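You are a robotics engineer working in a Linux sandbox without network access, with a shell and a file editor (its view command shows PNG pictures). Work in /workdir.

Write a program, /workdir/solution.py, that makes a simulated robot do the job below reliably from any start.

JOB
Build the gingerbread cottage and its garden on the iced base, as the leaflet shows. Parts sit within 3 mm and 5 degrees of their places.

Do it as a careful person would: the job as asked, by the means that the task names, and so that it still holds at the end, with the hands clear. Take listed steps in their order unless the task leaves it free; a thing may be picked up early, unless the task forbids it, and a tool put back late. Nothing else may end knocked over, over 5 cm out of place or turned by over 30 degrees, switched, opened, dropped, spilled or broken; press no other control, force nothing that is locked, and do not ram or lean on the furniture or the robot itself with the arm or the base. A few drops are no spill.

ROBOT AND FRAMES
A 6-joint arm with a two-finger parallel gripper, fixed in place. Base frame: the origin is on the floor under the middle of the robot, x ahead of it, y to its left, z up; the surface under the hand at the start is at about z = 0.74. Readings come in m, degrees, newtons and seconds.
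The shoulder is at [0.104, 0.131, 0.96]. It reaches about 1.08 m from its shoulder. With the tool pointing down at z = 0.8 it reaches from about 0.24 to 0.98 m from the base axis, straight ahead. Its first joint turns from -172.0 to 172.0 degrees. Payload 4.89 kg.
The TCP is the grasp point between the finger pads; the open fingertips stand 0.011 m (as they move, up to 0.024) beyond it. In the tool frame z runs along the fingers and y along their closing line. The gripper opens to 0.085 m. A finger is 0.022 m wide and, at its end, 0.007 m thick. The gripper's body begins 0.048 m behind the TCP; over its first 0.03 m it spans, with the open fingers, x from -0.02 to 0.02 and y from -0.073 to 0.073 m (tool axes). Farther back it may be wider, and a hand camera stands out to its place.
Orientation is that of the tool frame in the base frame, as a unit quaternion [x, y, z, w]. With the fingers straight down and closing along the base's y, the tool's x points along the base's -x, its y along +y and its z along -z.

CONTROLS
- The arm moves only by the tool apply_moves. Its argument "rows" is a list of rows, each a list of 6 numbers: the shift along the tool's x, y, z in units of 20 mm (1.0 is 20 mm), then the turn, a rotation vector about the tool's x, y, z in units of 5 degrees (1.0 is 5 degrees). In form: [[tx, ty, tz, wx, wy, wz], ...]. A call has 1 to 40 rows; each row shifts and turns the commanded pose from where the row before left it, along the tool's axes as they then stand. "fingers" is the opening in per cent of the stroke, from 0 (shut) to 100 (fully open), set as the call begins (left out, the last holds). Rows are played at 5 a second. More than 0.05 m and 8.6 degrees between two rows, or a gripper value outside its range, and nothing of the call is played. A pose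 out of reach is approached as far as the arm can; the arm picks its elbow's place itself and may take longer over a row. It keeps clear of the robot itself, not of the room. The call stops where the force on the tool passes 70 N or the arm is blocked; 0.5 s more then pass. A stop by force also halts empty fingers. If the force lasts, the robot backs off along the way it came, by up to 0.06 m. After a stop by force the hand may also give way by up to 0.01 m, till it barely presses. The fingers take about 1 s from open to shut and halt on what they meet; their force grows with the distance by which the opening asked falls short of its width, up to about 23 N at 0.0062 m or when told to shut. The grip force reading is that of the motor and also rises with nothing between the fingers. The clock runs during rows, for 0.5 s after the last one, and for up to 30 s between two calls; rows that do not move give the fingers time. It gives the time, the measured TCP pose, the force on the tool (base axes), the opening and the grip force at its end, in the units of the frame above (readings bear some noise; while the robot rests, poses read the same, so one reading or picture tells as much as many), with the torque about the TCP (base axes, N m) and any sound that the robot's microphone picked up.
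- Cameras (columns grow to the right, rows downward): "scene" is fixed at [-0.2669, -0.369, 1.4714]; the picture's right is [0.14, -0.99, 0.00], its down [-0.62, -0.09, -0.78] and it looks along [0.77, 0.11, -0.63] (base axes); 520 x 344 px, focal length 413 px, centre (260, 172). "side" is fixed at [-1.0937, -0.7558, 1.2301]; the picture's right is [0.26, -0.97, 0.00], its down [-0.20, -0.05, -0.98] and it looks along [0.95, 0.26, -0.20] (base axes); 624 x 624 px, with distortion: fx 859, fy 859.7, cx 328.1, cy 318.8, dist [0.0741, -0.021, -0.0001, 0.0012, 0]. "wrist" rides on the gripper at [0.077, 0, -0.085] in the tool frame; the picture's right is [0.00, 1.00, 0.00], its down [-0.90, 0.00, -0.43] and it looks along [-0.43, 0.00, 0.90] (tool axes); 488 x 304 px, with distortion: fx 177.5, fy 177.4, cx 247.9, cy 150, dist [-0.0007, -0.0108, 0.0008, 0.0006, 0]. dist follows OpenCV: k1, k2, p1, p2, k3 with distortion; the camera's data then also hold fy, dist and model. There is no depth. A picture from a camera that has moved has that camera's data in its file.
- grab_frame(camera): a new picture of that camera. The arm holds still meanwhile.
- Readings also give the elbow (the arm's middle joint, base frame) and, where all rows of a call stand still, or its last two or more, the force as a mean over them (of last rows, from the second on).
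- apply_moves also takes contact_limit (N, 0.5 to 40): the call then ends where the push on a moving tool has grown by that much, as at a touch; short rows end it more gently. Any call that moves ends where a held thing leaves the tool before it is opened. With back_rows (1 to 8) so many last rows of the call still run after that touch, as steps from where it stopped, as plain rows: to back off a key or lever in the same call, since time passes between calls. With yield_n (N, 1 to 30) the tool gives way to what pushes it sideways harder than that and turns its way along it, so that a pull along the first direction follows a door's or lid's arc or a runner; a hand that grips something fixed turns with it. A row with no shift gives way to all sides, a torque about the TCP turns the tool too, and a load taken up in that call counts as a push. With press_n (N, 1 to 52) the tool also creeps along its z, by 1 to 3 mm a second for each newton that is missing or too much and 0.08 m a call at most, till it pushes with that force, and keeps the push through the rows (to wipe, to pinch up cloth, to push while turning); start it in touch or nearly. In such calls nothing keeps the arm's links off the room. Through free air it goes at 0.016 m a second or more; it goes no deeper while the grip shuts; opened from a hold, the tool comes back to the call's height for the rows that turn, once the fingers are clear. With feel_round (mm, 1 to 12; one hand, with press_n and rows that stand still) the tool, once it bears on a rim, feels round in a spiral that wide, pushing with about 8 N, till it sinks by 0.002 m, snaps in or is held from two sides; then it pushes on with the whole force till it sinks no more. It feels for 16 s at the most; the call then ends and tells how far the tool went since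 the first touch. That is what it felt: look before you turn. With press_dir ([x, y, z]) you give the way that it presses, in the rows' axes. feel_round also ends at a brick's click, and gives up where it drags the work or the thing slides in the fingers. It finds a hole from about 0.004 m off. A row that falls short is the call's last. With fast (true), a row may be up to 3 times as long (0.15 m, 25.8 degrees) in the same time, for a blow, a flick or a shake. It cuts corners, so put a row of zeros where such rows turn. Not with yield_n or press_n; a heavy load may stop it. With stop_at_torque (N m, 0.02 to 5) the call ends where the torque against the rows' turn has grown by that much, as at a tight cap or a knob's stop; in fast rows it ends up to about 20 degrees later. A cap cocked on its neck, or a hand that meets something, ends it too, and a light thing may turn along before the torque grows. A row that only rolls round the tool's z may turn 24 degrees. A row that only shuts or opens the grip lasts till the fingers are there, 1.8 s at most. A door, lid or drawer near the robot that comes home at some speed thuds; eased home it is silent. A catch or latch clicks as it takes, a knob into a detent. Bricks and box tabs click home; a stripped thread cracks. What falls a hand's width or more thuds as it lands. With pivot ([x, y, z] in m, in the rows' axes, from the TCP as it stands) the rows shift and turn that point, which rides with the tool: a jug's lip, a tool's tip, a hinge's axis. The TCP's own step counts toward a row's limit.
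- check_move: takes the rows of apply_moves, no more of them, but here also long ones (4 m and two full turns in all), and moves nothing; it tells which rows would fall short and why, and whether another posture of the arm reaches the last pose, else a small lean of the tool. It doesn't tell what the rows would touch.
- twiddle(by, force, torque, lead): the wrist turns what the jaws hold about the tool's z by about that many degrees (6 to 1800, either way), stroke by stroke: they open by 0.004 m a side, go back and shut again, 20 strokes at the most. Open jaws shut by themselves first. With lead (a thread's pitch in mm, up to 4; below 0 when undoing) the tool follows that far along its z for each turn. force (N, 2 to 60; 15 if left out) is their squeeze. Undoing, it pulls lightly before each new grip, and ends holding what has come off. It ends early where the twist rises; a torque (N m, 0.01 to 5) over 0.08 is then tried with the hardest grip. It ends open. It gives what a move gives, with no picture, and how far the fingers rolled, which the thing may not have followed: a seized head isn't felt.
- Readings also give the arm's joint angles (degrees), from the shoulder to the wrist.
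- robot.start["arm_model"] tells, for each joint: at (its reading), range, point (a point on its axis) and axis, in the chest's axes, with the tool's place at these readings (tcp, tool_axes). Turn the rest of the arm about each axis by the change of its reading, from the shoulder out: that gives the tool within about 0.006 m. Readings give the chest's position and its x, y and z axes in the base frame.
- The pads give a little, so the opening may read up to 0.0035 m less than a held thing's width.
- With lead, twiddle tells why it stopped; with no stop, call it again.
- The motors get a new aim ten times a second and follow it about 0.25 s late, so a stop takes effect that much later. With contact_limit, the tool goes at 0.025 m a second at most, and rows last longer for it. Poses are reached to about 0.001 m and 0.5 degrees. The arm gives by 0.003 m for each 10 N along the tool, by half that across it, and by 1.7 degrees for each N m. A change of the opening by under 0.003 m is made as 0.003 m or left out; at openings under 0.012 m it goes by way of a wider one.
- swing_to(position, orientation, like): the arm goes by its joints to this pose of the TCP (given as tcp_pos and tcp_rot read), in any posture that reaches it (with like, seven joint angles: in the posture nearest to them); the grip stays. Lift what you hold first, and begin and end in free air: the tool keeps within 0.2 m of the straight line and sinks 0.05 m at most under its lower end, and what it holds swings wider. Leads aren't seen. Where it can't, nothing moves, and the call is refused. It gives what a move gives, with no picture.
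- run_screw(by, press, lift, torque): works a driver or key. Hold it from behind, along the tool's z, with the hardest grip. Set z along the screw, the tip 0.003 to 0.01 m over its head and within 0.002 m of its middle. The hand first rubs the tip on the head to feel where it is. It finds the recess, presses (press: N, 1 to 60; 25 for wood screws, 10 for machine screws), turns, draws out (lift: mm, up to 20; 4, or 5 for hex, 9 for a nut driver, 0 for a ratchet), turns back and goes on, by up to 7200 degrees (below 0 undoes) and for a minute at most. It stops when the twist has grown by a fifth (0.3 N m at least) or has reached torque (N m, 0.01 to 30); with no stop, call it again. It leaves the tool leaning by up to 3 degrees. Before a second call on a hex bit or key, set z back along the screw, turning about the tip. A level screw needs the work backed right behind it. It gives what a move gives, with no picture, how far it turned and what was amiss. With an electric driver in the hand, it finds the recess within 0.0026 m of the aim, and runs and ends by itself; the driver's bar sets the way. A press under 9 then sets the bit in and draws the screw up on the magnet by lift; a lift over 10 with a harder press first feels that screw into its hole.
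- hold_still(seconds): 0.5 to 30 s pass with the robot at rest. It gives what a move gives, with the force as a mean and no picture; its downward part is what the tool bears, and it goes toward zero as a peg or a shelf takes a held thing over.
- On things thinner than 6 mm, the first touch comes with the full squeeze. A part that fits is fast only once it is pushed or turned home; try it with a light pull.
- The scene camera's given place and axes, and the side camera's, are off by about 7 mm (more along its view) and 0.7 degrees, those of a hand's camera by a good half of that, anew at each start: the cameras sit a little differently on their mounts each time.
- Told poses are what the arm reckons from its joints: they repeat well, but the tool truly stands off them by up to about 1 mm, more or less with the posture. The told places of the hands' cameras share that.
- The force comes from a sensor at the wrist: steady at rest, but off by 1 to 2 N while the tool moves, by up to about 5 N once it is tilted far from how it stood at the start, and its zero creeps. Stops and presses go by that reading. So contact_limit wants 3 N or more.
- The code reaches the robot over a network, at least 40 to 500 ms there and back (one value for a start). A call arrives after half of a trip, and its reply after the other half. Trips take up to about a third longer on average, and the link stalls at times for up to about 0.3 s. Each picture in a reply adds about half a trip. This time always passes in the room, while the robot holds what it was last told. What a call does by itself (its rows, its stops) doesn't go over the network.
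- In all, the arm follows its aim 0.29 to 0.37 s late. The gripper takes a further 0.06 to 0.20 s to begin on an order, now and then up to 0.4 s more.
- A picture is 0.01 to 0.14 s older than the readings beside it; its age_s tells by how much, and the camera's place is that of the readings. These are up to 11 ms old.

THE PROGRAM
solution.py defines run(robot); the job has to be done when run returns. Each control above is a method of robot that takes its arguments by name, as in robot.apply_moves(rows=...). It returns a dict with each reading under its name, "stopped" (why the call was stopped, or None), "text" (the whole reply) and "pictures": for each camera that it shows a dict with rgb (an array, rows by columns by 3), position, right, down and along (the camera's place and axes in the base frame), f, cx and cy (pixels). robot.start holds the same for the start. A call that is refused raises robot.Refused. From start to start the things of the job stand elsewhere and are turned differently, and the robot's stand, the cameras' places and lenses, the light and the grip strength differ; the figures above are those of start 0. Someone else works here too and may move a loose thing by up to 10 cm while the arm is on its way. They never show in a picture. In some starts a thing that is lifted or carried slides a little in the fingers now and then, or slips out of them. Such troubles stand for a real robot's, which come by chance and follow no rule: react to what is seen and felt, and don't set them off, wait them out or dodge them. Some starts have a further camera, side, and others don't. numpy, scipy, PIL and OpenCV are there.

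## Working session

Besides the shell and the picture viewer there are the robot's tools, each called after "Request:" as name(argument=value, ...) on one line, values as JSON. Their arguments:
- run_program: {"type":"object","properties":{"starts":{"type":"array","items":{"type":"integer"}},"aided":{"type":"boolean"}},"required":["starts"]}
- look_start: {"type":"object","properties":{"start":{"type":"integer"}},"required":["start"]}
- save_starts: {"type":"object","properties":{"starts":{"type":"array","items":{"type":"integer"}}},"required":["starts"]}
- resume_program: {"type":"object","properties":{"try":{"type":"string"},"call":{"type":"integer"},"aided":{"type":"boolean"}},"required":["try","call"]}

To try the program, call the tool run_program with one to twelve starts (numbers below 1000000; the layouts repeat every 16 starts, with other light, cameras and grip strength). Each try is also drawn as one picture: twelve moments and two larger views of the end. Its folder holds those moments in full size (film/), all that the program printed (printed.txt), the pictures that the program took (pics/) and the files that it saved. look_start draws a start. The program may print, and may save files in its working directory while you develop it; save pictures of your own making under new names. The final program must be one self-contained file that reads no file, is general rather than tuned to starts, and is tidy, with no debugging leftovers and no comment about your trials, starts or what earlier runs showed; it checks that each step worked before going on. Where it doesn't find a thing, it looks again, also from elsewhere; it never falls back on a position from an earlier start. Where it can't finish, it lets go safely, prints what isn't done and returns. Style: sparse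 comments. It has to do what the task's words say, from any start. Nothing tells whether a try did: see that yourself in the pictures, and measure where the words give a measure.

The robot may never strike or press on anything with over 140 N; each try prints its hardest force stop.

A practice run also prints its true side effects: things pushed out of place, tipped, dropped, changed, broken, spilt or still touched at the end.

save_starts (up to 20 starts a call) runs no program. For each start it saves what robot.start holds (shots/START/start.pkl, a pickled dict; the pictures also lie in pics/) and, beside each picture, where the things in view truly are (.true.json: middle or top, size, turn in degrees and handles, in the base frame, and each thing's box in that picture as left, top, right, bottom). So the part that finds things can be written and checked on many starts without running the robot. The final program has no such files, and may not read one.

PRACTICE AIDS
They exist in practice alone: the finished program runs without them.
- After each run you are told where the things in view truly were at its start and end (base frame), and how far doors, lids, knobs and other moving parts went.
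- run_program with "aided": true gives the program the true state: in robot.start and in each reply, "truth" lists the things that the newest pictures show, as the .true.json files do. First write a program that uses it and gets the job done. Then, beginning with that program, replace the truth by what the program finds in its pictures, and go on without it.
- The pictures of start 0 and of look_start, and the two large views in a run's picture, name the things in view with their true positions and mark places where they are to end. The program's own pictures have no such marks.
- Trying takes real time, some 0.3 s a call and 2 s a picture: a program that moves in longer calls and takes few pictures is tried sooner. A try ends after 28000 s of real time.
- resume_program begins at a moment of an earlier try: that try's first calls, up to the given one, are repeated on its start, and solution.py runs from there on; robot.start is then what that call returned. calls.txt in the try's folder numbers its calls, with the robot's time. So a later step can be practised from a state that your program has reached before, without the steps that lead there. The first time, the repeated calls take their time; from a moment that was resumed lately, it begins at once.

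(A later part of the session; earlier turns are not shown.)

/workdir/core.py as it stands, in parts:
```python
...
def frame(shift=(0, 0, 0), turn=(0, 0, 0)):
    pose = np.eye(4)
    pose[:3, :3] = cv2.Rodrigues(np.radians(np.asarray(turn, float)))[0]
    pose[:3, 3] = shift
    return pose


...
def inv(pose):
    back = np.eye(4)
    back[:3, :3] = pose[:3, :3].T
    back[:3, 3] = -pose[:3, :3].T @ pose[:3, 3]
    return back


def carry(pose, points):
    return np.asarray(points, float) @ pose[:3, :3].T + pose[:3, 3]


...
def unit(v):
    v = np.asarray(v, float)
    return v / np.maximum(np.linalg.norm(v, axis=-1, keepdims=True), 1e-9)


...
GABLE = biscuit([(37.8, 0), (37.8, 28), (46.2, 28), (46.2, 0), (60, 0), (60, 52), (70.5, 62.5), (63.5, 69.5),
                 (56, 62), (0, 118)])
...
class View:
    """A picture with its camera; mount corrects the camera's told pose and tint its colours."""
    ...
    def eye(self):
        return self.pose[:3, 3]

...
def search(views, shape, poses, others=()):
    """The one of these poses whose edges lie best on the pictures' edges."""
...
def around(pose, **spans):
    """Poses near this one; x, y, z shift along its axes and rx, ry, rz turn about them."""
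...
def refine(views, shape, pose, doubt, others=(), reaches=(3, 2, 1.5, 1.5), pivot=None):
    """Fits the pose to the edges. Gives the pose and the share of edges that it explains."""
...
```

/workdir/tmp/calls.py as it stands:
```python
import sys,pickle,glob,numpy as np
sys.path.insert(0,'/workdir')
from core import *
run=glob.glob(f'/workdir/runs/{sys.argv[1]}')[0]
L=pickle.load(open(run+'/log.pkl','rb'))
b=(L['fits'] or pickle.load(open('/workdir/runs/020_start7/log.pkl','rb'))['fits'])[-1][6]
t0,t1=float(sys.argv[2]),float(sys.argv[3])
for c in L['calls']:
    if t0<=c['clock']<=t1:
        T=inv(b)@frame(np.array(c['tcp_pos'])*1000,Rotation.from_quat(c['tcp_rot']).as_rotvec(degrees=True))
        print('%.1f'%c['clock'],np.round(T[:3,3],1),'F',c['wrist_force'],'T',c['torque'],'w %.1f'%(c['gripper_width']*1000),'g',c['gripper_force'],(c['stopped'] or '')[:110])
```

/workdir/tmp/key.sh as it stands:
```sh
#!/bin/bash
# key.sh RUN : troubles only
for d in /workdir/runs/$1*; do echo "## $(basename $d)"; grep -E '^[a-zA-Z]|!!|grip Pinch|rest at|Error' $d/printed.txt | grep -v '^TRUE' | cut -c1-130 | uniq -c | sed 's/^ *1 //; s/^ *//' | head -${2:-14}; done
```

```bash
cd /workdir && bash tmp/key.sh 033 60; grep -n -E 'grasped|  T v|feel left|fit#.*GABLE v\[[0-9]*\] ' runs/033_start0/printed.txt | cut -c1-170 | head -80
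```

```text
## 033_start0
FOUND door gable [-300.3   40.7   59. ] tilt 0 TRUE [-299.4   39.3   59.2] 0
CYCLE 0 door gable steps 0 t=91
rest at [-180.0, 0.0, 0.0] [-0.0, -0.0, -90.0]
FOUND door gable [-222.6   12.8   14.8] tilt 80 TRUE [-221.7   10.6   15.2] 81
grip Pinch w 9.9 [-68.6, 24.7, 67.6] [84.9, 35.2, -35.2] tilt 10
rest at [85.0, 59.0, 21.5] [90.0, 0.0, -0.0]
FOUND door gable [88.  -0.3 18.4] tilt 96 TRUE [87.2 -5.6 21.2] 90
grip Pinch w 9.9 [-73.4, 23.4, 72.4] [99.6, 76.6, 8.7] tilt 59
Trouble the fingers met something
FOUND door gable [87.4 -1.  18.2] tilt 95 TRUE [87.2 -5.6 21.2] 90
grip Pinch w 9.9 [-71.8, 25.4, 70.8] [98.0, 69.3, -0.0] tilt 49
rest at [-180.0, 0.0, 0.0] [0.0, 0.0, 120.0]
FOUND door gable [-222.6  -20.4   40.1] tilt 51 TRUE [-219.7  -21.2   42.2] 48
grip Pinch w 9.9 [75.0, 20.7, 74.0] [-96.8, -116.4, 67.8] tilt 43
rest at [-180.0, 0.0, 0.0] [-0.0, -0.0, -120.0]
FOUND door gable [-178.2    2.6   58.7] tilt 0 TRUE [-177.2   -0.2   59.2] 0
CYCLE 1 door gable steps 4 t=360
rest at [-180.0, 0.0, 0.0] [0.0, 0.0, 90.0]
FOUND door gable [-220.4    9.3   14.4] tilt 79 TRUE [-219.6    7.1   14.2] 79
grip Pinch w 9.9 [-68.6, 24.7, 67.6] [84.9, 35.2, -35.2] tilt 11
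rest at [85.0, 59.0, 21.5] [90.0, 0.0, -0.0]
FOUND door gable [86.4 -0.2 21.1] tilt 89 TRUE [86.5 -2.1 21.2] 90
grip Pinch w 9.9 [-73.4, 23.4, 72.4] [99.6, 76.6, 8.7] tilt 55
rest at [-180.0, 0.0, 0.0] [0.0, 0.0, 120.0]
FOUND door gable [-180.4   -1.6   58.7] tilt 0 TRUE [-180.8   -3.7   59.2] 0
CYCLE 2 door gable steps 2 t=529
rest at [-180.0, 0.0, 0.0] [0.0, 0.0, 90.0]
FOUND door gable [-222.1   17.3   14.7] tilt 82 TRUE [-221.    15.6   15.2] 82
grip Pinch w 9.9 [-68.6, 24.7, 67.6] [84.9, 35.2, -35.2] tilt 9
rest at [85.0, 59.0, 21.5] [90.0, 0.0, -0.0]
FOUND door gable [85.7 -0.1 17.1] tilt 96 TRUE [85.8 -4.2 21.2] 90
grip Pinch w 9.9 [73.4, 23.4, 72.4] [-93.9, -122.0, 78.8] tilt 59
!! t=652.0 ['stopped in row 19: the held thing left the tool; the commanded pose is now the measured one']
Trouble it slipped out of the fingers
FOUND door gable [ 46.7 -90.2  21.1] tilt 90 TRUE [ 47.2 -93.1  21.2] 90
grip Pinch w 9.9 [73.4, 23.4, 72.4] [-93.9, -122.0, 78.8] tilt 55
rest at [-180.0, 0.0, 0.0] [-0.0, -0.0, -120.0]
FOUND door gable [-178.     0.6   58.6] tilt 0 TRUE [-177.2   -1.6   59.2] 0
CYCLE 3 door gable steps 3 t=771
rest at [-180.0, 0.0, 0.0] [-0.0, -0.0, -90.0]
END t=780 cpu 115 views 138 not done: ['right wall', 'left wall', 'window gable', 'door gable', 'left roof', 'right roof', 'candy 
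## 033_start4
FOUND door gable [-300.7   45.1   59. ] tilt 4 TRUE [-300.2   42.4   59.6] 5
CYCLE 0 door gable steps 0 t=94
rest at [-180.0, 75.0, 0.0] [-0.0, -0.0, -90.0]
FOUND door gable [-137.8   68.3   17.8] tilt 75 TRUE [-137.6   66.5   18.6] 75
grip Pinch w 9.9 [-73.4, 23.4, 72.4] [99.6, 76.6, 8.7] tilt 45
rest at [-180.0, 0.0, 0.0] [0.0, 0.0, 120.0]
6 Trouble it was not found
GAVE UP
END t=1127 cpu 158 views 293 not done: ['right wall', 'left wall', 'window gable', 'door gable', 'left roof', 'right roof', 'candy
## 033_start7
FOUND door gable [-300.    40.4   58.9] tilt 0 TRUE [-298.9   40.3   59.6] 0
CYCLE 0 door gable steps 0 t=90
rest at [-180.0, 0.0, 0.0] [-0.0, -0.0, -90.0]
FOUND door gable [-139.     6.9   18.3] tilt 76 TRUE [-137.7    6.    18.6] 77
grip Pinch w 9.9 [-75.0, 20.7, 74.0] [100.7, 83.7, 17.8] tilt 54
rest at [-180.0, 0.0, 0.0] [0.0, 0.0, 120.0]
FOUND door gable [-180.9    2.1   58.6] tilt 0 TRUE [-180.9    1.2   59.6] 0
CYCLE 1 door gable steps 1 t=208
rest at [-180.0, 0.0, 0.0] [0.0, 0.0, 90.0]
FOUND door gable [-220.4   16.5   14.5] tilt 82 TRUE [-219.    15.4   15.6] 82
grip Pinch w 9.9 [-68.6, 24.7, 67.6] [84.9, 35.2, -35.2] tilt 9
rest at [43.3, -41.7, 21.5] [41.8, 100.8, 100.8]
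FOUND door gable [86.   1.9 21.2] tilt 90 TRUE [87.1  1.4 21.6] 90
grip Pinch w 9.9 [-73.4, 23.4, 72.4] [99.6, 76.6, 8.7] tilt 55
rest at [-180.0, 0.0, 0.0] [0.0, 0.0, 120.0]
FOUND door gable [-184.6   -4.    58.7] tilt 0 TRUE [-184.4   -5.2   59.6] 0
CYCLE 2 door gable steps 2 t=395
rest at [-180.0, 0.0, 0.0] [-0.0, -0.0, -90.0]
FOUND door gable [-1.377e+02 -1.000e-01  1.800e+01] tilt 75 TRUE [-136.3   -1.    18.6] 75
grip Pinch w 9.9 [73.4, 23.4, 72.4] [-93.9, -122.0, 78.8] tilt 45
rest at [-180.0, 60.0, 0.0] [-0.0, -0.0, -120.0]
FOUND door gable [-130.8   27.8   20.2] tilt 79 TRUE [-129.2   27.2   20.6] 79
grip Pinch w 9.9 [75.0, 20.7, 74.0] [-96.8, -116.4, 67.8] tilt 53
rest at [-180.0, 60.0, 0.0] [-0.0, -0.0, -120.0]
FOUND door gable [-216.4   83.4   41.5] tilt 48 TRUE [-215.4   82.5   41.6] 49
grip Pinch w 9.9 [-73.4, 23.4, 72.4] [99.6, 76.6, 8.7] tilt 36
rest at [-180.0, 60.0, 0.0] [-0.0, -0.0, -120.0]
FOUND door gable [-229.1   68.2   16.2] tilt 81 TRUE [-228.1   67.    16.6] 81
grip Pinch w 13.8 [54.5, 24.9, 7.0] [69.3, -69.3, 69.3] tilt 10
rest at [85.0, 59.0, 21.5] [90.0, -0.0, 0.0]
FOUND door gable [83.  -0.1 21.6] tilt 89 TRUE [84.3 -1.4 21.6] 90
grip Pinch w 9.9 [-73.4, 23.4, 72.4] [99.6, 76.6, 8.7] tilt 54
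rest at [-180.0, 0.0, 0.0] [0.0, 0.0, 120.0]
FOUND door gable [-179.6    2.4   57.5] tilt 1 TRUE [-179.4    1.2   59.6] 0
CYCLE 3 door gable steps 5 t=884
rest at [-180.0, 0.0, 0.0] [-0.0, -0.0, -90.0]
END t=899 cpu 152 views 170 not done: ['right wall', 'left wall', 'window gable', 'door gable', 'left roof', 'right roof', 'candy 
17:  fit#11 GABLE v[22] 0.70 by [-0.3, 0.4, 0.0] [0.4, 0.0, 0.2] at [-300.3, 40.4, -0.0] [-0.3, 0.0, 0.2]
22:  feel left 0.00 [-0.5 -0.  -0.1]  [ 0.3 -0.3  1. ] w 23.6 g 0.0
23:  grasped w 6.5 g 19.4 held [-0.0, -0.1, 102.0] [-180.0, 0.2, -0.5]
43:  feel left 0.00 [-0.5  0.  -0.6]  [-0.5 -0.6  0. ] w 23.2 g 0.0
44:  grasped w 9.7 g 13.9 held [97.0, 0.5, 20.0] [-84.7, -35.0, 35.3]
45:  T v39 true-est [ 2.7 -2.4 -1.2] tilt 80
46:  fit#26 GABLE v[39] 0.77 by [-0.2, 0.4, -0.5] [-0.0, -0.2, 1.0] at [-162.3, 2.6, 36.6] [58.0, -69.3, -78.3]
47:  fit#27 GABLE v[39] 0.44 by [-0.7, -5.8, 0.6] [-3.4, 0.8, -1.1] at [-162.3, 4.8, 30.3] [57.8, -65.0, -80.9]
48:  fit#28 GABLE v[39] 0.69 by [0.1, -4.6, 0.2] [-3.0, 0.2, -0.4] at [-162.8, 3.2, 31.6] [57.1, -66.1, -80.5]
49:  fit#29 GABLE v[39] 0.39 by [1.2, -0.0, 0.2] [-0.4, -0.6, 0.6] at [-164.3, 0.5, 36.4] [57.8, -69.1, -79.1]
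50:  fit#30 GABLE v[39] 0.31 by [0.3, -1.8, -0.1] [-0.8, -0.6, -0.3] at [-165.1, 0.6, 34.8] [58.2, -68.5, -80.0]
53:  T v40 true-est [ 2.1 -1.4 -1. ] tilt 88
54:  fit#31 GABLE v[40] 0.62 by [-0.3, -3.0, -0.4] [-2.8, 0.1, 0.6] at [86.7, 60.5, 41.9] [87.3, 2.5, -2.7]
55:  fit#32 GABLE v[40] 0.47 by [1.2, 0.8, 1.1] [0.5, -0.7, 0.5] at [86.7, 60.9, 45.7] [90.5, 1.9, -3.5]
56:  fit#33 GABLE v[40] 0.49 by [-1.3, -4.5, 0.4] [-3.0, 1.0, -0.6] at [84.8, 60.6, 40.5] [87.1, 4.1, -2.9]
57:  fit#34 GABLE v[40] 0.53 by [-1.5, -3.0, -0.4] [-1.8, 0.2, -0.4] at [86.3, 59.6, 42.0] [88.2, 3.3, -3.4]
58:  fit#35 GABLE v[40] 0.24 by [0.3, -4.8, 0.2] [-3.3, -0.7, -0.6] at [89.0, 57.9, 40.0] [86.7, 2.8, -4.2]
59:  feel left 12.61 [  0.8   0.7 -12.6] stop [ 0.6 -0.3  1.9] w 9.7 g 14.4
60:  T v41 true-est [ 2.1 -4.3  1.3] tilt 91
62:  fit#36 GABLE v[42] 0.48 by [0.0, -0.0, 1.5] [-0.9, -0.1, 1.1] at [87.9, 57.6, 25.6] [96.0, -0.7, 0.8]
68:  feel left 7.25 [ 5.7 -0.2 -4.4] stop [-2.4  2.1  5.5] w 23.9 g 0.0
69:  feel left 7.50 [ 6.1 -0.4 -4.3] stop [-2.5  2.   4.8] w 23.9 g 0.1
70:  feel left 7.24 [ 6.  -0.3 -4.1] stop [-2.6  1.4  5.4] w 23.9 g 0.1
72:  feel left 0.00 [-0.3  0.3  0.2]  [-1.5  1.4  4.4] w 23.9 g 0.1
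73:  feel left 0.00 [0.5 0.2 0.3]  [-2.7  2.1  4.9] w 23.9 g 0.1
75:  fit#39 GABLE v[45] 0.62 by [0.6, -1.4, -1.0] [1.0, -1.4, -2.5] at [85.8, 59.6, 22.4] [101.3, 1.5, -2.4]
81:  feel left 3.06 [ 2.3 -0.2 -2.1] stop [-1.5  0.4  4.5] w 23.9 g 0.2
82:  grasped w 9.7 g 11.6 held [54.1, 1.2, 88.4] [-98.2, -69.2, 0.3]
83:  T v48 true-est [ -1.9   2.  -12.7] tilt 81
84:  fit#42 GABLE v[48] 0.81 by [0.5, 0.0, -0.3] [-0.3, -1.0, 0.5] at [79.6, 59.0, 29.1] [79.9, 10.8, -4.9]
85:  fit#43 GABLE v[48] 0.43 by [1.4, -0.4, 0.7] [-0.1, -0.7, -0.2] at [78.5, 59.6, 28.8] [80.1, 11.6, -5.3]
86:  fit#44 GABLE v[48] 0.71 by [1.2, 0.7, -0.4] [1.8, -0.3, -0.4] at [79.4, 60.1, 29.6] [82.0, 12.0, -5.4]
87:  fit#45 GABLE v[48] 0.64 by [-1.1, -0.0, 0.1] [-1.2, 0.0, 1.6] at [78.9, 57.7, 29.5] [79.2, 10.9, -3.2]
88:  fit#46 GABLE v[48] 0.50 by [0.9, -0.2, 0.9] [-1.1, -0.7, 0.6] at [82.1, 56.1, 28.9] [79.2, 11.0, -4.5]
91:  T v49 true-est [24.5  9.1 -5. ] tilt 19
92:  fit#47 GABLE v[49] 0.77 by [0.4, -1.0, -0.0] [-0.6, 0.0, 0.3] at [-136.8, 8.6, 25.2] [-18.0, -13.4, 96.8]
93:  fit#48 GABLE v[49] 0.62 by [-1.5, 0.7, -1.9] [0.8, 1.2, -0.1] at [-136.6, 4.7, 21.2] [-17.9, -11.3, 96.3]
94:  fit#49 GABLE v[49] 0.67 by [-1.0, 0.3, -1.0] [0.3, 0.8, -0.1] at [-137.1, 6.2, 23.0] [-18.0, -12.0, 96.3]
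95:  fit#50 GABLE v[49] 0.73 by [-0.1, -0.6, 0.9] [-0.9, -0.2, 0.3] at [-137.8, 9.1, 26.9] [-18.1, -13.8, 96.8]
96:  fit#51 GABLE v[49] 0.59 by [0.2, -1.4, 1.5] [-1.9, -0.7, 0.8] at [-137.8, 10.5, 28.6] [-18.5, -14.9, 97.3]
97:  feel left 4.87 [-0.2  4.3 -2.3] stop [-5.3  0.9  2.4] w 8.7 g 11.0
98:  T v50 true-est [2.1 1.3 3.1] tilt 2
100:  fit#52 GABLE v[51] 0.55 by [-2.4, 2.9, -0.1] [2.7, 2.5, 0.4] at [-184.0, 1.6, -3.1] [-1.3, 3.5, 120.4]
113:  feel left 0.00 [-0.5 -0.3 -0. ]  [-3.   0.9  3.1] w 23.6 g 0.0
114:  grasped w 10.1 g 13.1 held [30.5, -0.4, 102.2] [96.8, 116.7, -68.0]
115:  T v61 true-est [ 3.   0.5 -5.7] tilt 47
116:  fit#61 GABLE v[61] 0.74 by [0.3, -0.7, -0.4] [-0.5, 0.0, 0.3] at [-181.9, -1.5, 23.3] [38.6, -29.6, -56.0]
117:  fit#62 GABLE v[61] 0.55 by [-1.5, -0.0, 0.1] [1.3, 0.3, 1.9] at [-180.7, -0.8, 22.9] [39.9, -30.7, -54.1]
118:  fit#63 GABLE v[61] 0.77 by [-0.8, -0.6, -1.2] [0.7, -0.4, 1.1] at [-180.8, -0.8, 22.2] [39.3, -30.8, -55.2]
119:  fit#64 GABLE v[61] 0.62 by [0.3, -1.8, 0.5] [-2.2, 0.5, -0.7] at [-184.2, -1.7, 23.6] [37.7, -28.0, -57.1]
120:  fit#65 GABLE v[61] 0.47 by [-0.4, -0.1, -0.3] [0.7, 0.2, 0.9] at [-183.9, 0.4, 24.8] [39.6, -30.2, -55.1]
123:  T v62 true-est [ 0.1 -3.8  0.1] tilt 1
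124:  fit#66 GABLE v[62] 0.81 by [0.1, -0.1, -0.9] [-0.1, 0.3, -0.0] at [-181.0, -1.5, 26.3] [-1.5, 0.1, -118.8]
125:  fit#67 GABLE v[62] 0.53 by [-1.8, -1.2, 0.9] [-1.0, 0.7, 0.2] at [-181.9, -0.9, 26.0] [-1.6, 1.2, -118.6]
126:  fit#68 GABLE v[62] 0.65 by [0.2, 0.6, -1.5] [1.2, -0.6, 0.4] at [-180.9, -2.8, 24.6] [-1.5, -1.8, -118.5]
127:  fit#69 GABLE v[62] 0.62 by [-0.7, -0.3, 0.1] [-0.3, 0.4, 0.2] at [-180.3, 0.0, 28.3] [-1.5, 0.3, -118.6]
128:  fit#70 GABLE v[62] 0.57 by [-0.7, -0.7, 0.7] [-1.2, 0.5, -0.0] at [-180.1, 1.1, 30.0] [-1.9, 1.3, -118.8]
129:  feel left 5.92 [-1.2 -5.  -3. ] stop [-3.   2.   4.1] w 10.1 g 13.4
130:  T v63 true-est [ 2.1 -1.5  2.3] tilt 1
132:  fit#71 GABLE v[64] 0.83 by [0.3, 0.0, 1.5] [-1.1, 0.0, -0.2] at [-178.7, 2.9, -0.7] [-0.2, 0.4, -120.0]
138:  feel left 0.00 [0.1 0.2 0.1]  [ 0.3 -0.5  0.4] w 23.2 g 0.1
139:  grasped w 6.5 g 19.0 held [0.1, 0.0, 101.8] [0.2, -179.9, 0.2]
159:  feel left 2.75 [-0.7  0.1 -2.7] stop [0.  0.  0.7] w 23.2 g 0.0
160:  grasped w 9.7 g 14.5 held [97.3, -0.1, 23.2] [-84.8, -34.8, 35.2]
161:  T v82 true-est [ 3.  -1.8 -1.7] tilt 79
162:  fit#87 GABLE v[82] 0.75 by [0.7, -0.2, 0.3] [0.2, -0.2, -0.3] at [-159.1, 11.9, 31.8] [63.1, -58.7, -72.0]
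163:  fit#88 GABLE v[82] 0.33 by [0.3, -6.1, 0.4] [-3.3, 0.2, -1.7] at [-158.7, 14.2, 25.7] [61.5, -55.2, -74.2]
164:  fit#89 GABLE v[82] 0.56 by [-0.2, -1.3, 0.6] [0.2, 0.2, -0.6] at [-158.9, 13.8, 30.5] [63.5, -58.2, -72.0]
165:  fit#90 GABLE v[82] 0.53 by [0.4, 4.4, 0.2] [3.4, -0.8, 0.6] at [-158.9, 11.3, 36.4] [64.7, -61.8, -70.4]
166:  fit#91 GABLE v[82] 0.29 by [-0.7, -0.0, -0.7] [-0.0, 0.4, 0.3] at [-159.7, 11.6, 32.0] [62.9, -58.3, -71.3]
169:  T v83 true-est [ 2.5 -2.  -1.3] tilt 89
170:  fit#92 GABLE v[83] 0.69 by [-0.2, -0.7, -0.4] [-0.6, 0.1, 0.2] at [87.9, 58.8, 48.4] [90.5, 2.1, -1.8]
171:  fit#93 GABLE v[83] 0.37 by [1.0, 1.5, 0.3] [1.1, -0.3, 0.2] at [87.5, 60.0, 50.7] [92.1, 1.7, -2.2]
172:  fit#94 GABLE v[83] 0.58 by [-0.8, -0.0, 0.7] [1.1, 0.4, -0.9] at [86.5, 58.6, 49.1] [92.1, 3.2, -2.6]
173:  fit#95 GABLE v[83] 0.54 by [-1.3, -0.3, -0.3] [-1.5, 0.4, 1.4] at [87.7, 57.7, 48.8] [89.6, 1.4, -0.6]
174:  fit#96 GABLE v[83] 0.31 by [1.0, -4.6, -0.1] [-2.3, -0.8, -1.1] at [90.8, 56.5, 44.3] [88.7, 2.4, -3.6]
175:  feel left 10.08 [  0.9   0.1 -10.1] stop [ 1.4 -0.7  2.2] w 9.7 g 13.8
176:  T v84 true-est [ 1.4 -2.9 -2.4] tilt 90
178:  fit#97 GABLE v[85] 0.69 by [0.2, -1.9, 1.2] [-4.7, -0.0, 0.3] at [86.2, 58.9, 21.5] [91.6, -0.2, 0.3]
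184:  feel left 2.82 [ 2.4 -0.  -1.5] stop [-1.6  1.3  5. ] w 22.8 g 0.1
```

```bash
cd /workdir && grep -v 'fit#' runs/033_start4/printed.txt | cut -c1-170 | head -50; python3 tmp/calls.py 033_start4 150 205; grep -h grasped runs/033*/printed.txt | cut -c1-30 | tr '\n' ' '; grep -l heard runs/033*/printed.txt
```

```text
  mount [0.3, -3.4, -4.2] [-0.1, -0.3, 0.1] board [598.7, -316.2, 749.4] [-0.0, -0.0, -135.0] tint [1.03 1.   0.99]
== hunt left roof t=29 cpu 6 call 14
== hunt right roof t=43 cpu 11 call 23
== hunt lollipop t=59 cpu 16 call 31
== confirm door gable t=79 cpu 16 call 39
FOUND door gable [-300.7   45.1   59. ] tilt 4 TRUE [-300.2   42.4   59.6] 5
== fetch door gable t=81 cpu 17 call 41
  grip Grip w 7 [0.0, 0.0, 102.0] [-180.0, 0.0, 0.0] tilt 4
  feel left 0.00 [ 0.1 -0.   0.1]  [-0.4  0.1 -0.2] w 23.6 g 0.1
  grasped w 6.8 g 12.6 held [-0.2, -1.0, 101.9] [-179.7, 0.0, -0.1]
CYCLE 0 door gable steps 0 t=94
  rest at [-180.0, 75.0, 0.0] [-0.0, -0.0, -90.0]
== hunt door gable t=108 cpu 17 call 52
FOUND door gable [-137.8   68.3   17.8] tilt 75 TRUE [-137.6   66.5   18.6] 75
== fetch door gable t=125 cpu 21 call 63
  grip Pinch w 9.9 [-73.4, 23.4, 72.4] [99.6, 76.6, 8.7] tilt 45
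  feel left 0.00 [ 0.4  0.  -0.1]  [-0.9  0.1 -0.2] w 23.2 g 0.0
  grasped w 9.2 g 25.5 held [43.6, 0.5, 95.4] [-99.6, -76.5, -8.7]
  T v30 true-est [-2.9 -0.4  0.1] tilt 75
== stand_up door gable t=149 cpu 26 call 72
  rest at [-180.0, 0.0, 0.0] [0.0, 0.0, 120.0]
  T v31 true-est [-7.1 -9.1  1.1] tilt 5
  feel left 1.48 [-0.6  1.  -1. ] stop [-0.9  1.7  0.3] w 9.2 g 25.2
  T v32 true-est [-7.1 -8.8  5.6] tilt 7
== confirm door gable t=170 cpu 30 call 79
== hunt door gable t=181 cpu 31 call 83
Trouble it was not found
  feel left 0.00 [0.4 0.1 0. ]  [ 0.   0.1 -0.4] w 77.9 g 0.0
  feel left 0.00 [0.3 0.3 0.1]  [ 0.4  0.3 -0.4] w 77.9 g 0.0
== hunt door gable t=340 cpu 54 call 172
Trouble it was not found
  feel left 0.00 [-0.2 -0.2 -0.5]  [ 0.  -0.1 -0.4] w 77.9 g 0.0
  feel left 0.00 [ 0.3  0.6 -0.3]  [ 0.1  0.6 -0.5] w 77.9 g 0.1
== hunt door gable t=499 cpu 76 call 261
Trouble it was not found
  feel left 0.00 [ 0.1  0.3 -1. ]  [ 0.1  0.3 -0.2] w 77.9 g 0.0
  feel left 0.00 [ 0.7 -0.2 -0.3]  [-0.3  0.6 -0.3] w 77.9 g 0.1
== hunt door gable t=658 cpu 98 call 350
  landed off 2.05 mm 0.41 deg
Trouble it was not found
  feel left 0.00 [-0.2 -0.5 -0.2]  [ 0.1  0.3 -0.2] w 77.9 g 0.1
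  feel left 0.00 [-0.1  0.1  0.1]  [0.7 0.  0. ] w 77.9 g 0.0
== hunt door gable t=818 cpu 120 call 439
Trouble it was not found
  feel left 0.00 [-0.  -0.2 -0.6]  [-0.6  0.5 -0.5] w 77.9 g 0.0
  feel left 0.00 [ 0.4 -0.6 -0.6]  [ 0.   0.6 -0.8] w 77.9 g 0.1
== hunt door gable t=972 cpu 139 call 528
Trouble it was not found
  feel left 0.00 [ 0.2 -0.4 -0.4]  [ 0.3 -0.2  0. ] w 77.9 g 0.0
  feel left 0.00 [0.2 0.  0.2]  [ 0.   0.5 -0.3] w 77.9 g 0.1
157.8 [-167.7  -82.    98. ] F [-0.6, 0.2, -1.8] T [0.02, -0.05, 0.15] w 9.2 g 24.9 
163.1 [-167.7  -81.8   87.5] F [-0.8, 1.0, -0.7] T [0.09, 0.01, 0.14] w 9.2 g 24.8 
165.8 [-168.3  -82.2   66. ] F [-0.9, 1.7, 0.3] T [-0.04, -0.08, 0.08] w 9.2 g 25.2 stopped in row 8: the force on the tool changed by as much as was asked; the commanded pose now lies on the ro
167.6 [-168.2  -82.1   66.1] F [-0.8, 1.8, -0.3] T [-0.03, -0.06, 0.1] w 23.2 g 0.0 
169.8 [-155.7 -109.8   92.1] F [-0.2, 0.6, -0.7] T [0.03, -0.04, 0.07] w 23.2 g 0.0 
176.3 [-173.1  -11.6  142.6] F [0.3, -0.1, -0.1] T [0.02, 0.04, 0.02] w 23.2 g 0.1 
181.0 [-193.    -6.3  142.3] F [-0.3, 1.1, -0.3] T [-0.17, -0.03, 0.03] w 23.2 g 0.1 
183.6 [-193.    -6.3  142.4] F [0.1, 0.9, 0.0] T [-0.15, 0.02, 0.03] w 77.9 g 0.1 
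187.1 [-241.   -54.1  168.8] F [0.2, -0.4, -0.9] T [0.06, 0.03, -0.02] w 77.9 g 0.1 
189.3 [-120.6  -54.3  168.2] F [0.1, 0.1, -0.6] T [-0.01, 0.03, -0.01] w 77.9 g 0.2 
192.9 [-259.   -44.6  107.2] F [-0.3, 0.2, -0.9] T [-0.04, -0.07, 0.01] w 77.9 g 0.0 
196.2 [-209.9  -77.8  107.1] F [0.4, 0.1, -0.4] T [-0.01, 0.08, 0.02] w 77.9 g 0.1 
199.4 [-161.4  -44.6  107.3] F [-0.2, 0.8, -0.3] T [-0.14, -0.02, 0.02] w 77.9 g 0.0 
  grasped w 6.5 g 19.4 held [-   grasped w 9.7 g 13.9 held [9   grasped w 9.7 g 11.6 held [5   grasped w 10.1 g 13.1 held [   grasped w 6.5 g 19.0 held [0   grasped w 9.7 g 14.5 held [9   grasped w 9.7 g 16.2 held [4   grasped w 6.5 g 20.2 held [-   grasped w 9.7 g 14.3 held [9   grasped w 9.7 g 16.0 held [4   grasped w 9.7 g 14.9 held [4   grasped w 6.5 g 20.1 held [0   grasped w 6.8 g 12.6 held [-   grasped w 9.2 g 25.5 held [4   grasped w 6.3 g 20.6 held [0   grasped w 9.9 g 14.9 held [2   grasped w 6.3 g 19.3 held [0   grasped w 9.9 g 16.6 held [9   grasped w 9.6 g 15.7 held [4   grasped w 6.3 g 19.5 held [0   grasped w 9.6 g 13.0 held [4   grasped w 9.6 g 14.8 held [2   grasped w 9.6 g 15.0 held [4   grasped w 12.9 g 23.0 held [   grasped w 9.6 g 13.6 held [4   grasped w 6.3 g 20.8 held [0 
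```

View /workdir/runs/033_start4/film.png

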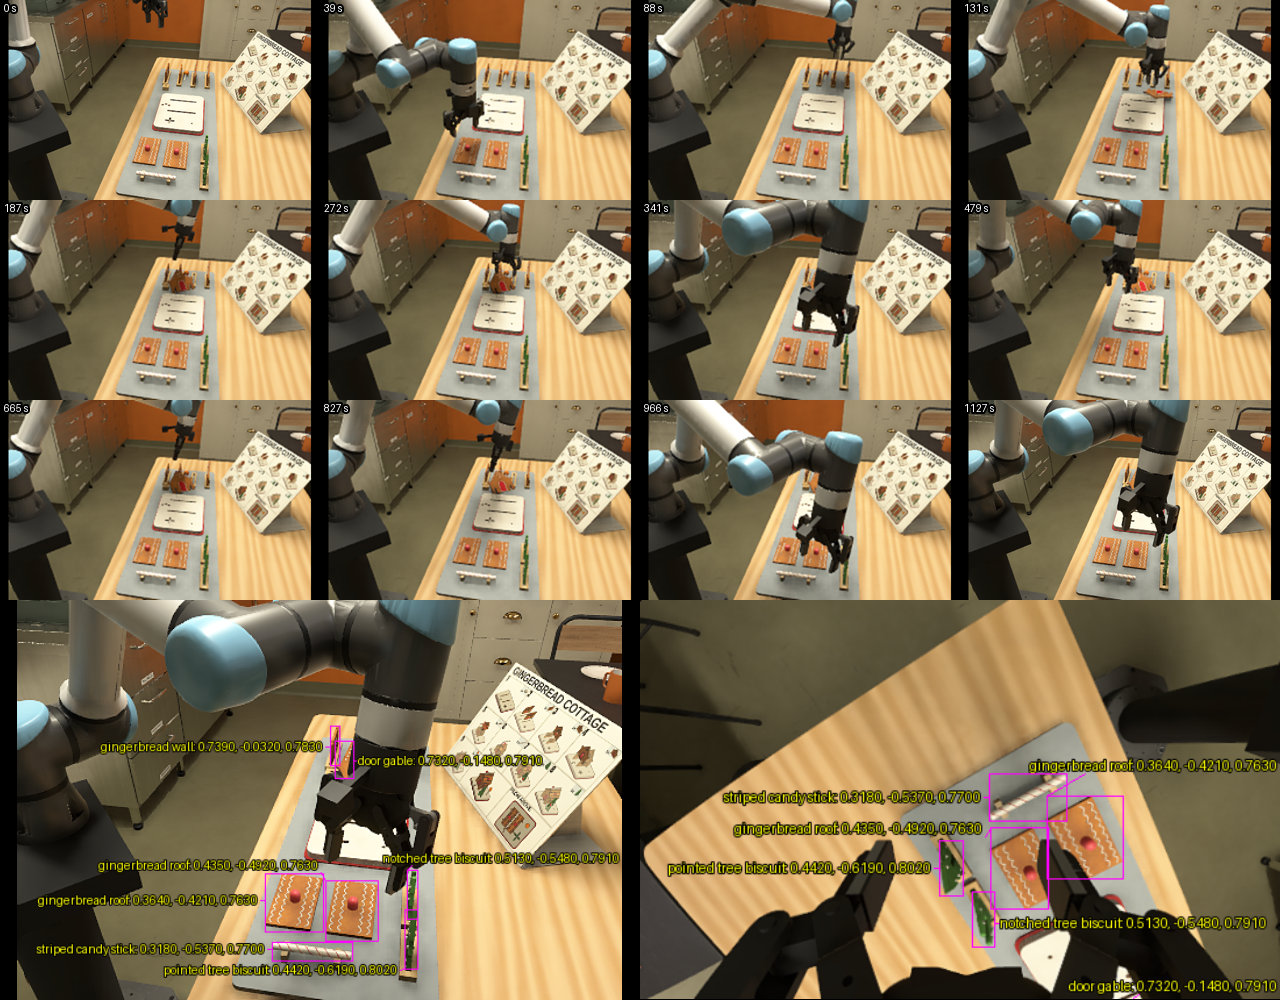

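```bash
cd /workdir && S=2 python3 tmp/fits.py 033:4 v29 v30 v31 v32 v33 v37; grep 'fit#' runs/033_start4/printed.txt | sed -n 20,50p | cut -c1-150
```

```text
  fit#19 GABLE v[26, 27, 28, 29] 0.82 by [0.0, 0.2, 0.0] [0.1, 0.2, 0.2] at [-193.9, 78.4, 2.8] [61.9, 52.0, 67.6]
  fit#20 GABLE v[30] 0.69 by [0.6, -0.5, 0.5] [-0.1, -0.2, -0.1] at [-197.4, 80.2, 28.5] [64.7, 57.4, 69.0]
  fit#21 GABLE v[30] 0.43 by [2.7, 0.3, 0.6] [2.2, -1.4, -2.0] at [-199.1, 80.7, 29.0] [66.0, 59.0, 65.7]
  fit#22 GABLE v[30] 0.58 by [1.8, -0.2, 0.6] [1.0, -0.9, -0.9] at [-198.2, 80.7, 28.6] [65.5, 58.0, 67.4]
  fit#23 GABLE v[30] 0.63 by [-0.5, -0.3, 0.7] [-1.6, 0.1, 1.1] at [-196.4, 79.9, 28.9] [64.2, 56.0, 70.7]
  fit#24 GABLE v[30] 0.46 by [0.5, 1.5, 0.1] [1.4, -0.9, -0.2] at [-196.2, 81.8, 30.7] [66.2, 58.0, 67.8]
  fit#25 GABLE v[31] 0.49 by [-0.4, -0.6, -0.1] [-0.2, 0.6, -0.3] at [-173.8, 3.6, 24.1] [-4.6, -1.6, 123.5]
  fit#26 GABLE v[31] 0.46 by [2.0, -1.1, 0.3] [-0.2, -0.6, -0.5] at [-173.5, 4.5, 22.6] [-3.4, -2.3, 123.4]
  fit#27 GABLE v[31] 0.49 by [1.3, -0.9, -0.5] [0.5, -0.5, -1.3] at [-173.8, 4.5, 22.7] [-3.0, -1.5, 122.6]
  fit#28 GABLE v[31] 0.48 by [-1.1, -0.8, 0.6] [-1.7, 0.8, 0.5] at [-173.9, 3.9, 25.8] [-5.7, -3.0, 124.4]
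  fit#29 GABLE v[31] 0.44 by [0.1, 0.6, 0.5] [0.5, -0.7, 0.1] at [-176.3, 4.8, 26.6] [-2.8, -1.6, 124.0]
  fit#30 GABLE v[33] 0.23 by [-0.3, -0.3, 0.8] [-0.0, -0.1, -0.9] at [-183.0, 4.2, -5.1] [-0.3, -1.8, 119.4]
  fit#31 GABLE v[33, 34] 0.17 by [0.4, -0.0, 0.5] [-0.3, -0.5, 0.1] at [-183.6, 4.7, -5.4] [-1.3, -4.5, 120.4]
  fit#32 GABLE v[37, 38, 39] 0.33 by [-1.3, -1.1, -0.7] [-1.9, 0.3, -0.3] at [-179.1, 21.2, -27.6] [45.2, -17.0, -57.7]
  fit#33 GABLE v[37, 38, 39] 0.26 by [-1.0, -0.8, -0.8] [-1.3, 0.0, -0.8] at [-247.7, -35.2, 52.3] [75.0, 128.8, 63.4]
  fit#34 GABLE v[37, 38, 39] 0.33 by [-0.5, -0.9, -0.1] [-2.0, -0.3, -0.2] at [-179.2, 21.3, -27.6] [45.3, -17.0, -57.6]
  fit#35 GABLE v[37, 38, 39] 0.26 by [-1.0, -0.5, -1.0] [-1.3, -0.0, -0.6] at [-247.3, -35.5, 51.9] [75.2, 129.1, 64.1]
  fit#36 GABLE v[37, 38, 39] 0.33 by [-0.6, -1.1, -0.3] [-1.9, -0.3, -0.2] at [-179.2, 21.3, -27.7] [45.1, -16.9, -57.6]
  fit#37 GABLE v[37, 38, 39] 0.24 by [-0.9, -0.1, -1.2] [-0.7, -0.1, -0.7] at [-247.0, -35.4, 52.7] [75.3, 129.8, 63.3]
  fit#38 GABLE v[42, 43, 44] 0.33 by [0.2, 0.5, -0.5] [1.0, 1.1, -2.0] at [-178.8, 13.9, -20.6] [48.5, -15.6, -58.7]
  fit#39 GABLE v[42, 43, 44] 0.24 by [0.5, 0.4, -0.5] [-0.3, -0.3, -0.0] at [-246.4, -41.4, 60.2] [77.1, 130.5, 62.7]
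  fit#40 GABLE v[42, 43, 44] 0.33 by [0.1, 0.3, -0.4] [0.8, 1.2, -1.9] at [-178.5, 14.1, -20.8] [48.5, -15.6, -58.6]
  fit#41 GABLE v[42, 43, 44] 0.25 by [1.6, -0.4, -0.2] [-0.7, -0.9, -0.3] at [-247.3, -40.4, 58.9] [76.6, 129.6, 62.6]
  fit#42 GABLE v[42, 43, 44] 0.32 by [-0.4, 1.1, 1.4] [0.2, 0.2, 0.4] at [-180.4, 13.3, -17.9] [46.4, -17.1, -57.0]
  fit#43 GABLE v[42, 43, 44] 0.27 by [0.6, 0.0, -0.8] [-0.3, -0.2, -0.5] at [-247.8, -41.1, 61.2] [76.5, 130.6, 62.1]
  fit#44 GABLE v[49, 50, 51] 0.41 by [1.7, 0.9, 1.7] [0.7, -0.7, -0.4] at [-181.2, 0.5, -2.8] [43.8, -22.6, -55.3]
  fit#45 GABLE v[49, 50, 51] 0.29 by [-0.1, -0.8, -0.5] [-0.7, -0.1, 0.1] at [-253.0, -46.8, 76.3] [72.2, 129.6, 58.1]
  fit#46 GABLE v[49, 50, 51] 0.42 by [1.8, 0.9, 1.7] [0.5, -1.2, -0.4] at [-181.2, 0.6, -2.8] [43.9, -22.5, -55.3]
  fit#47 GABLE v[49, 50, 51] 0.28 by [0.0, -0.7, 0.1] [-0.7, 0.4, 0.6] at [-252.5, -47.0, 75.6] [72.5, 129.9, 59.3]
  fit#48 GABLE v[49, 50, 51] 0.32 by [0.1, -0.7, 2.6] [-2.0, 1.1, -1.6] at [-180.8, 23.2, -30.4] [49.7, -9.9, -57.8]
  fit#49 GABLE v[49, 50, 51] 0.31 by [0.2, -0.6, 1.3] [-0.2, -0.5, -2.0] at [-241.8, -39.1, 43.3] [75.2, 132.7, 68.4]
```

View /workdir/tmp/a.png

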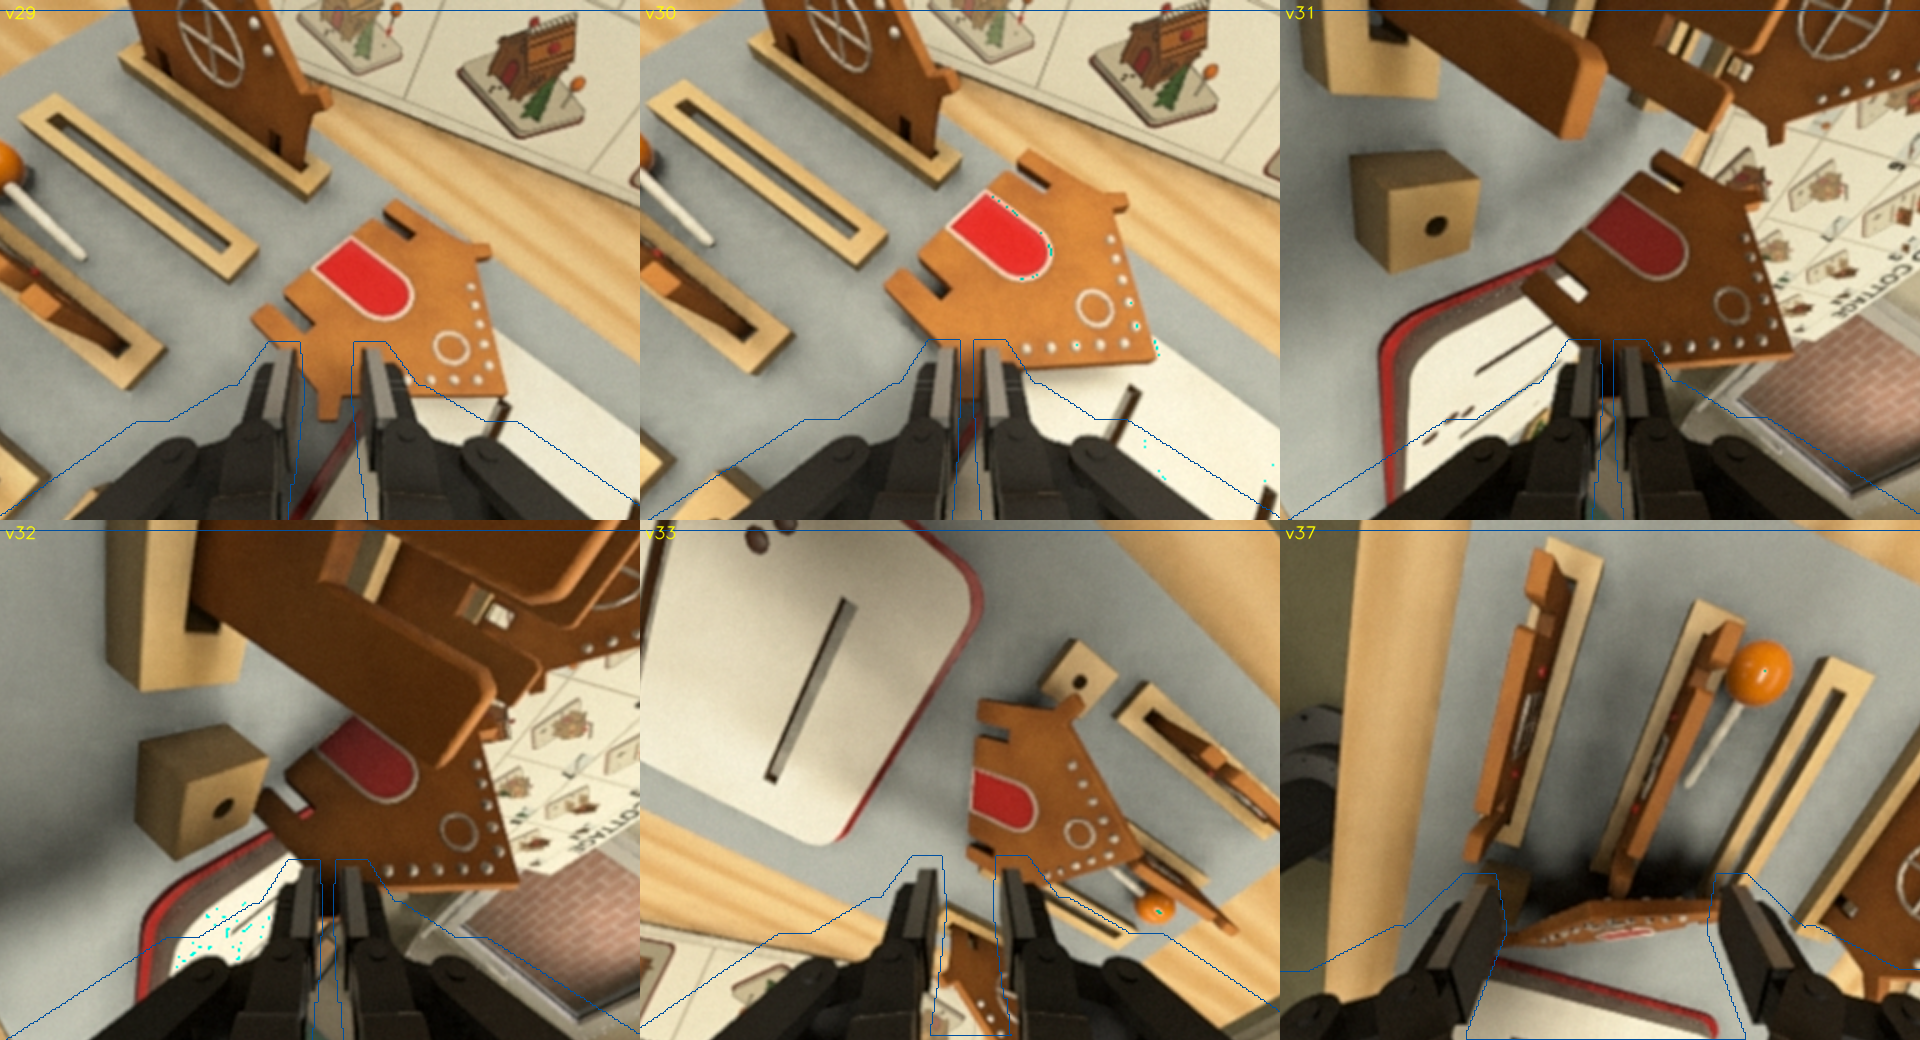

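```bash
cd /workdir && cat > tmp/dent.py <<'E'
import sys,pickle; sys.path.insert(0,'/workdir')
from core import *
L=pickle.load(open('/workdir/runs/033_start4/log.pkl','rb'))
f=L['fits'][44]; b=f[6]
views=[View(*L['views'][n]) for n in [33,34]+list(f[0])]
for n in (29,30,31,32,33,34,37,49):
    print(n,[(t['size'],t['tilt'],np.round(carry(inv(b),np.array(t['centre'])*1000),1)) for t in L['truth'][n] if t['name']=='door gable'])
for name,line in (('45',(1,0,1)),('-45',(1,0,-1))):
  line=np.r_[unit(line),0]
  for k in (0,0.03,0.06,0.09,0.12):
    form=frame(GABLE.middle)@(np.eye(4)-k*np.outer(line,line))@frame(-GABLE.middle)
    piv=f[3]@frame(GABLE.middle)
    p=search(views,GABLE,around(piv,x=(6,3),y=(6,3),z=(6,3),rx=(8,4),ry=(8,4),rz=(8,4))@inv(piv)@f[3]@form)
    p,s=refine(views,GABLE,p,(3,)*6,reaches=(4,3,2,1.5,1.5),pivot=piv)
    print(name,k,round(s,2),np.round(carry(inv(b)@p,GABLE.middle),1))
E
python3 tmp/dent.py; grep -h -o 'side effects[^;]*' runs/*/printed.txt | sort | uniq -c; ls runs/033_start4
```

```text
29 [([0.141, 0.007, 0.118], 75, array([-137.6,   66.5,   18.6]))]
30 [([0.141, 0.007, 0.118], 75, array([-140.4,   67.9,   48.6]))]
31 [([0.141, 0.007, 0.118], 5, array([-186.3,   -9.2,   85.6]))]
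32 [([0.141, 0.007, 0.118], 7, array([-187.8,   -9.2,   58.6]))]
33 [([0.141, 0.007, 0.118], 45, array([-218.2,  -25.4,   43.6]))]
34 [([0.141, 0.007, 0.118], 45, array([-218.2,  -25.4,   43.6]))]
37 [([0.141, 0.007, 0.118], 45, array([-218.2,  -25.4,   43.6]))]
49 [([0.141, 0.007, 0.118], 45, array([-218.2,  -25.4,   43.6]))]
45 0 0.5 [-217.9  -23.3   43.4]
45 0.03 0.56 [-218.9  -23.7   45.1]
45 0.06 0.49 [-216.1  -24.    42. ]
45 0.09 0.42 [-220.6  -25.3   41.3]
45 0.12 0.45 [-217.4  -23.1   41.6]
-45 0 0.5 [-217.9  -23.3   43.4]
-45 0.03 0.64 [-217.8  -23.3   43.5]
-45 0.06 0.73 [-216.7  -23.8   42.4]
-45 0.09 0.57 [-217.1  -23.6   42.8]
-45 0.12 0.5 [-216.   -27.    45.7]
calls.txt
film
film.png
log.pkl
pics
printed.txt
solution.py
```

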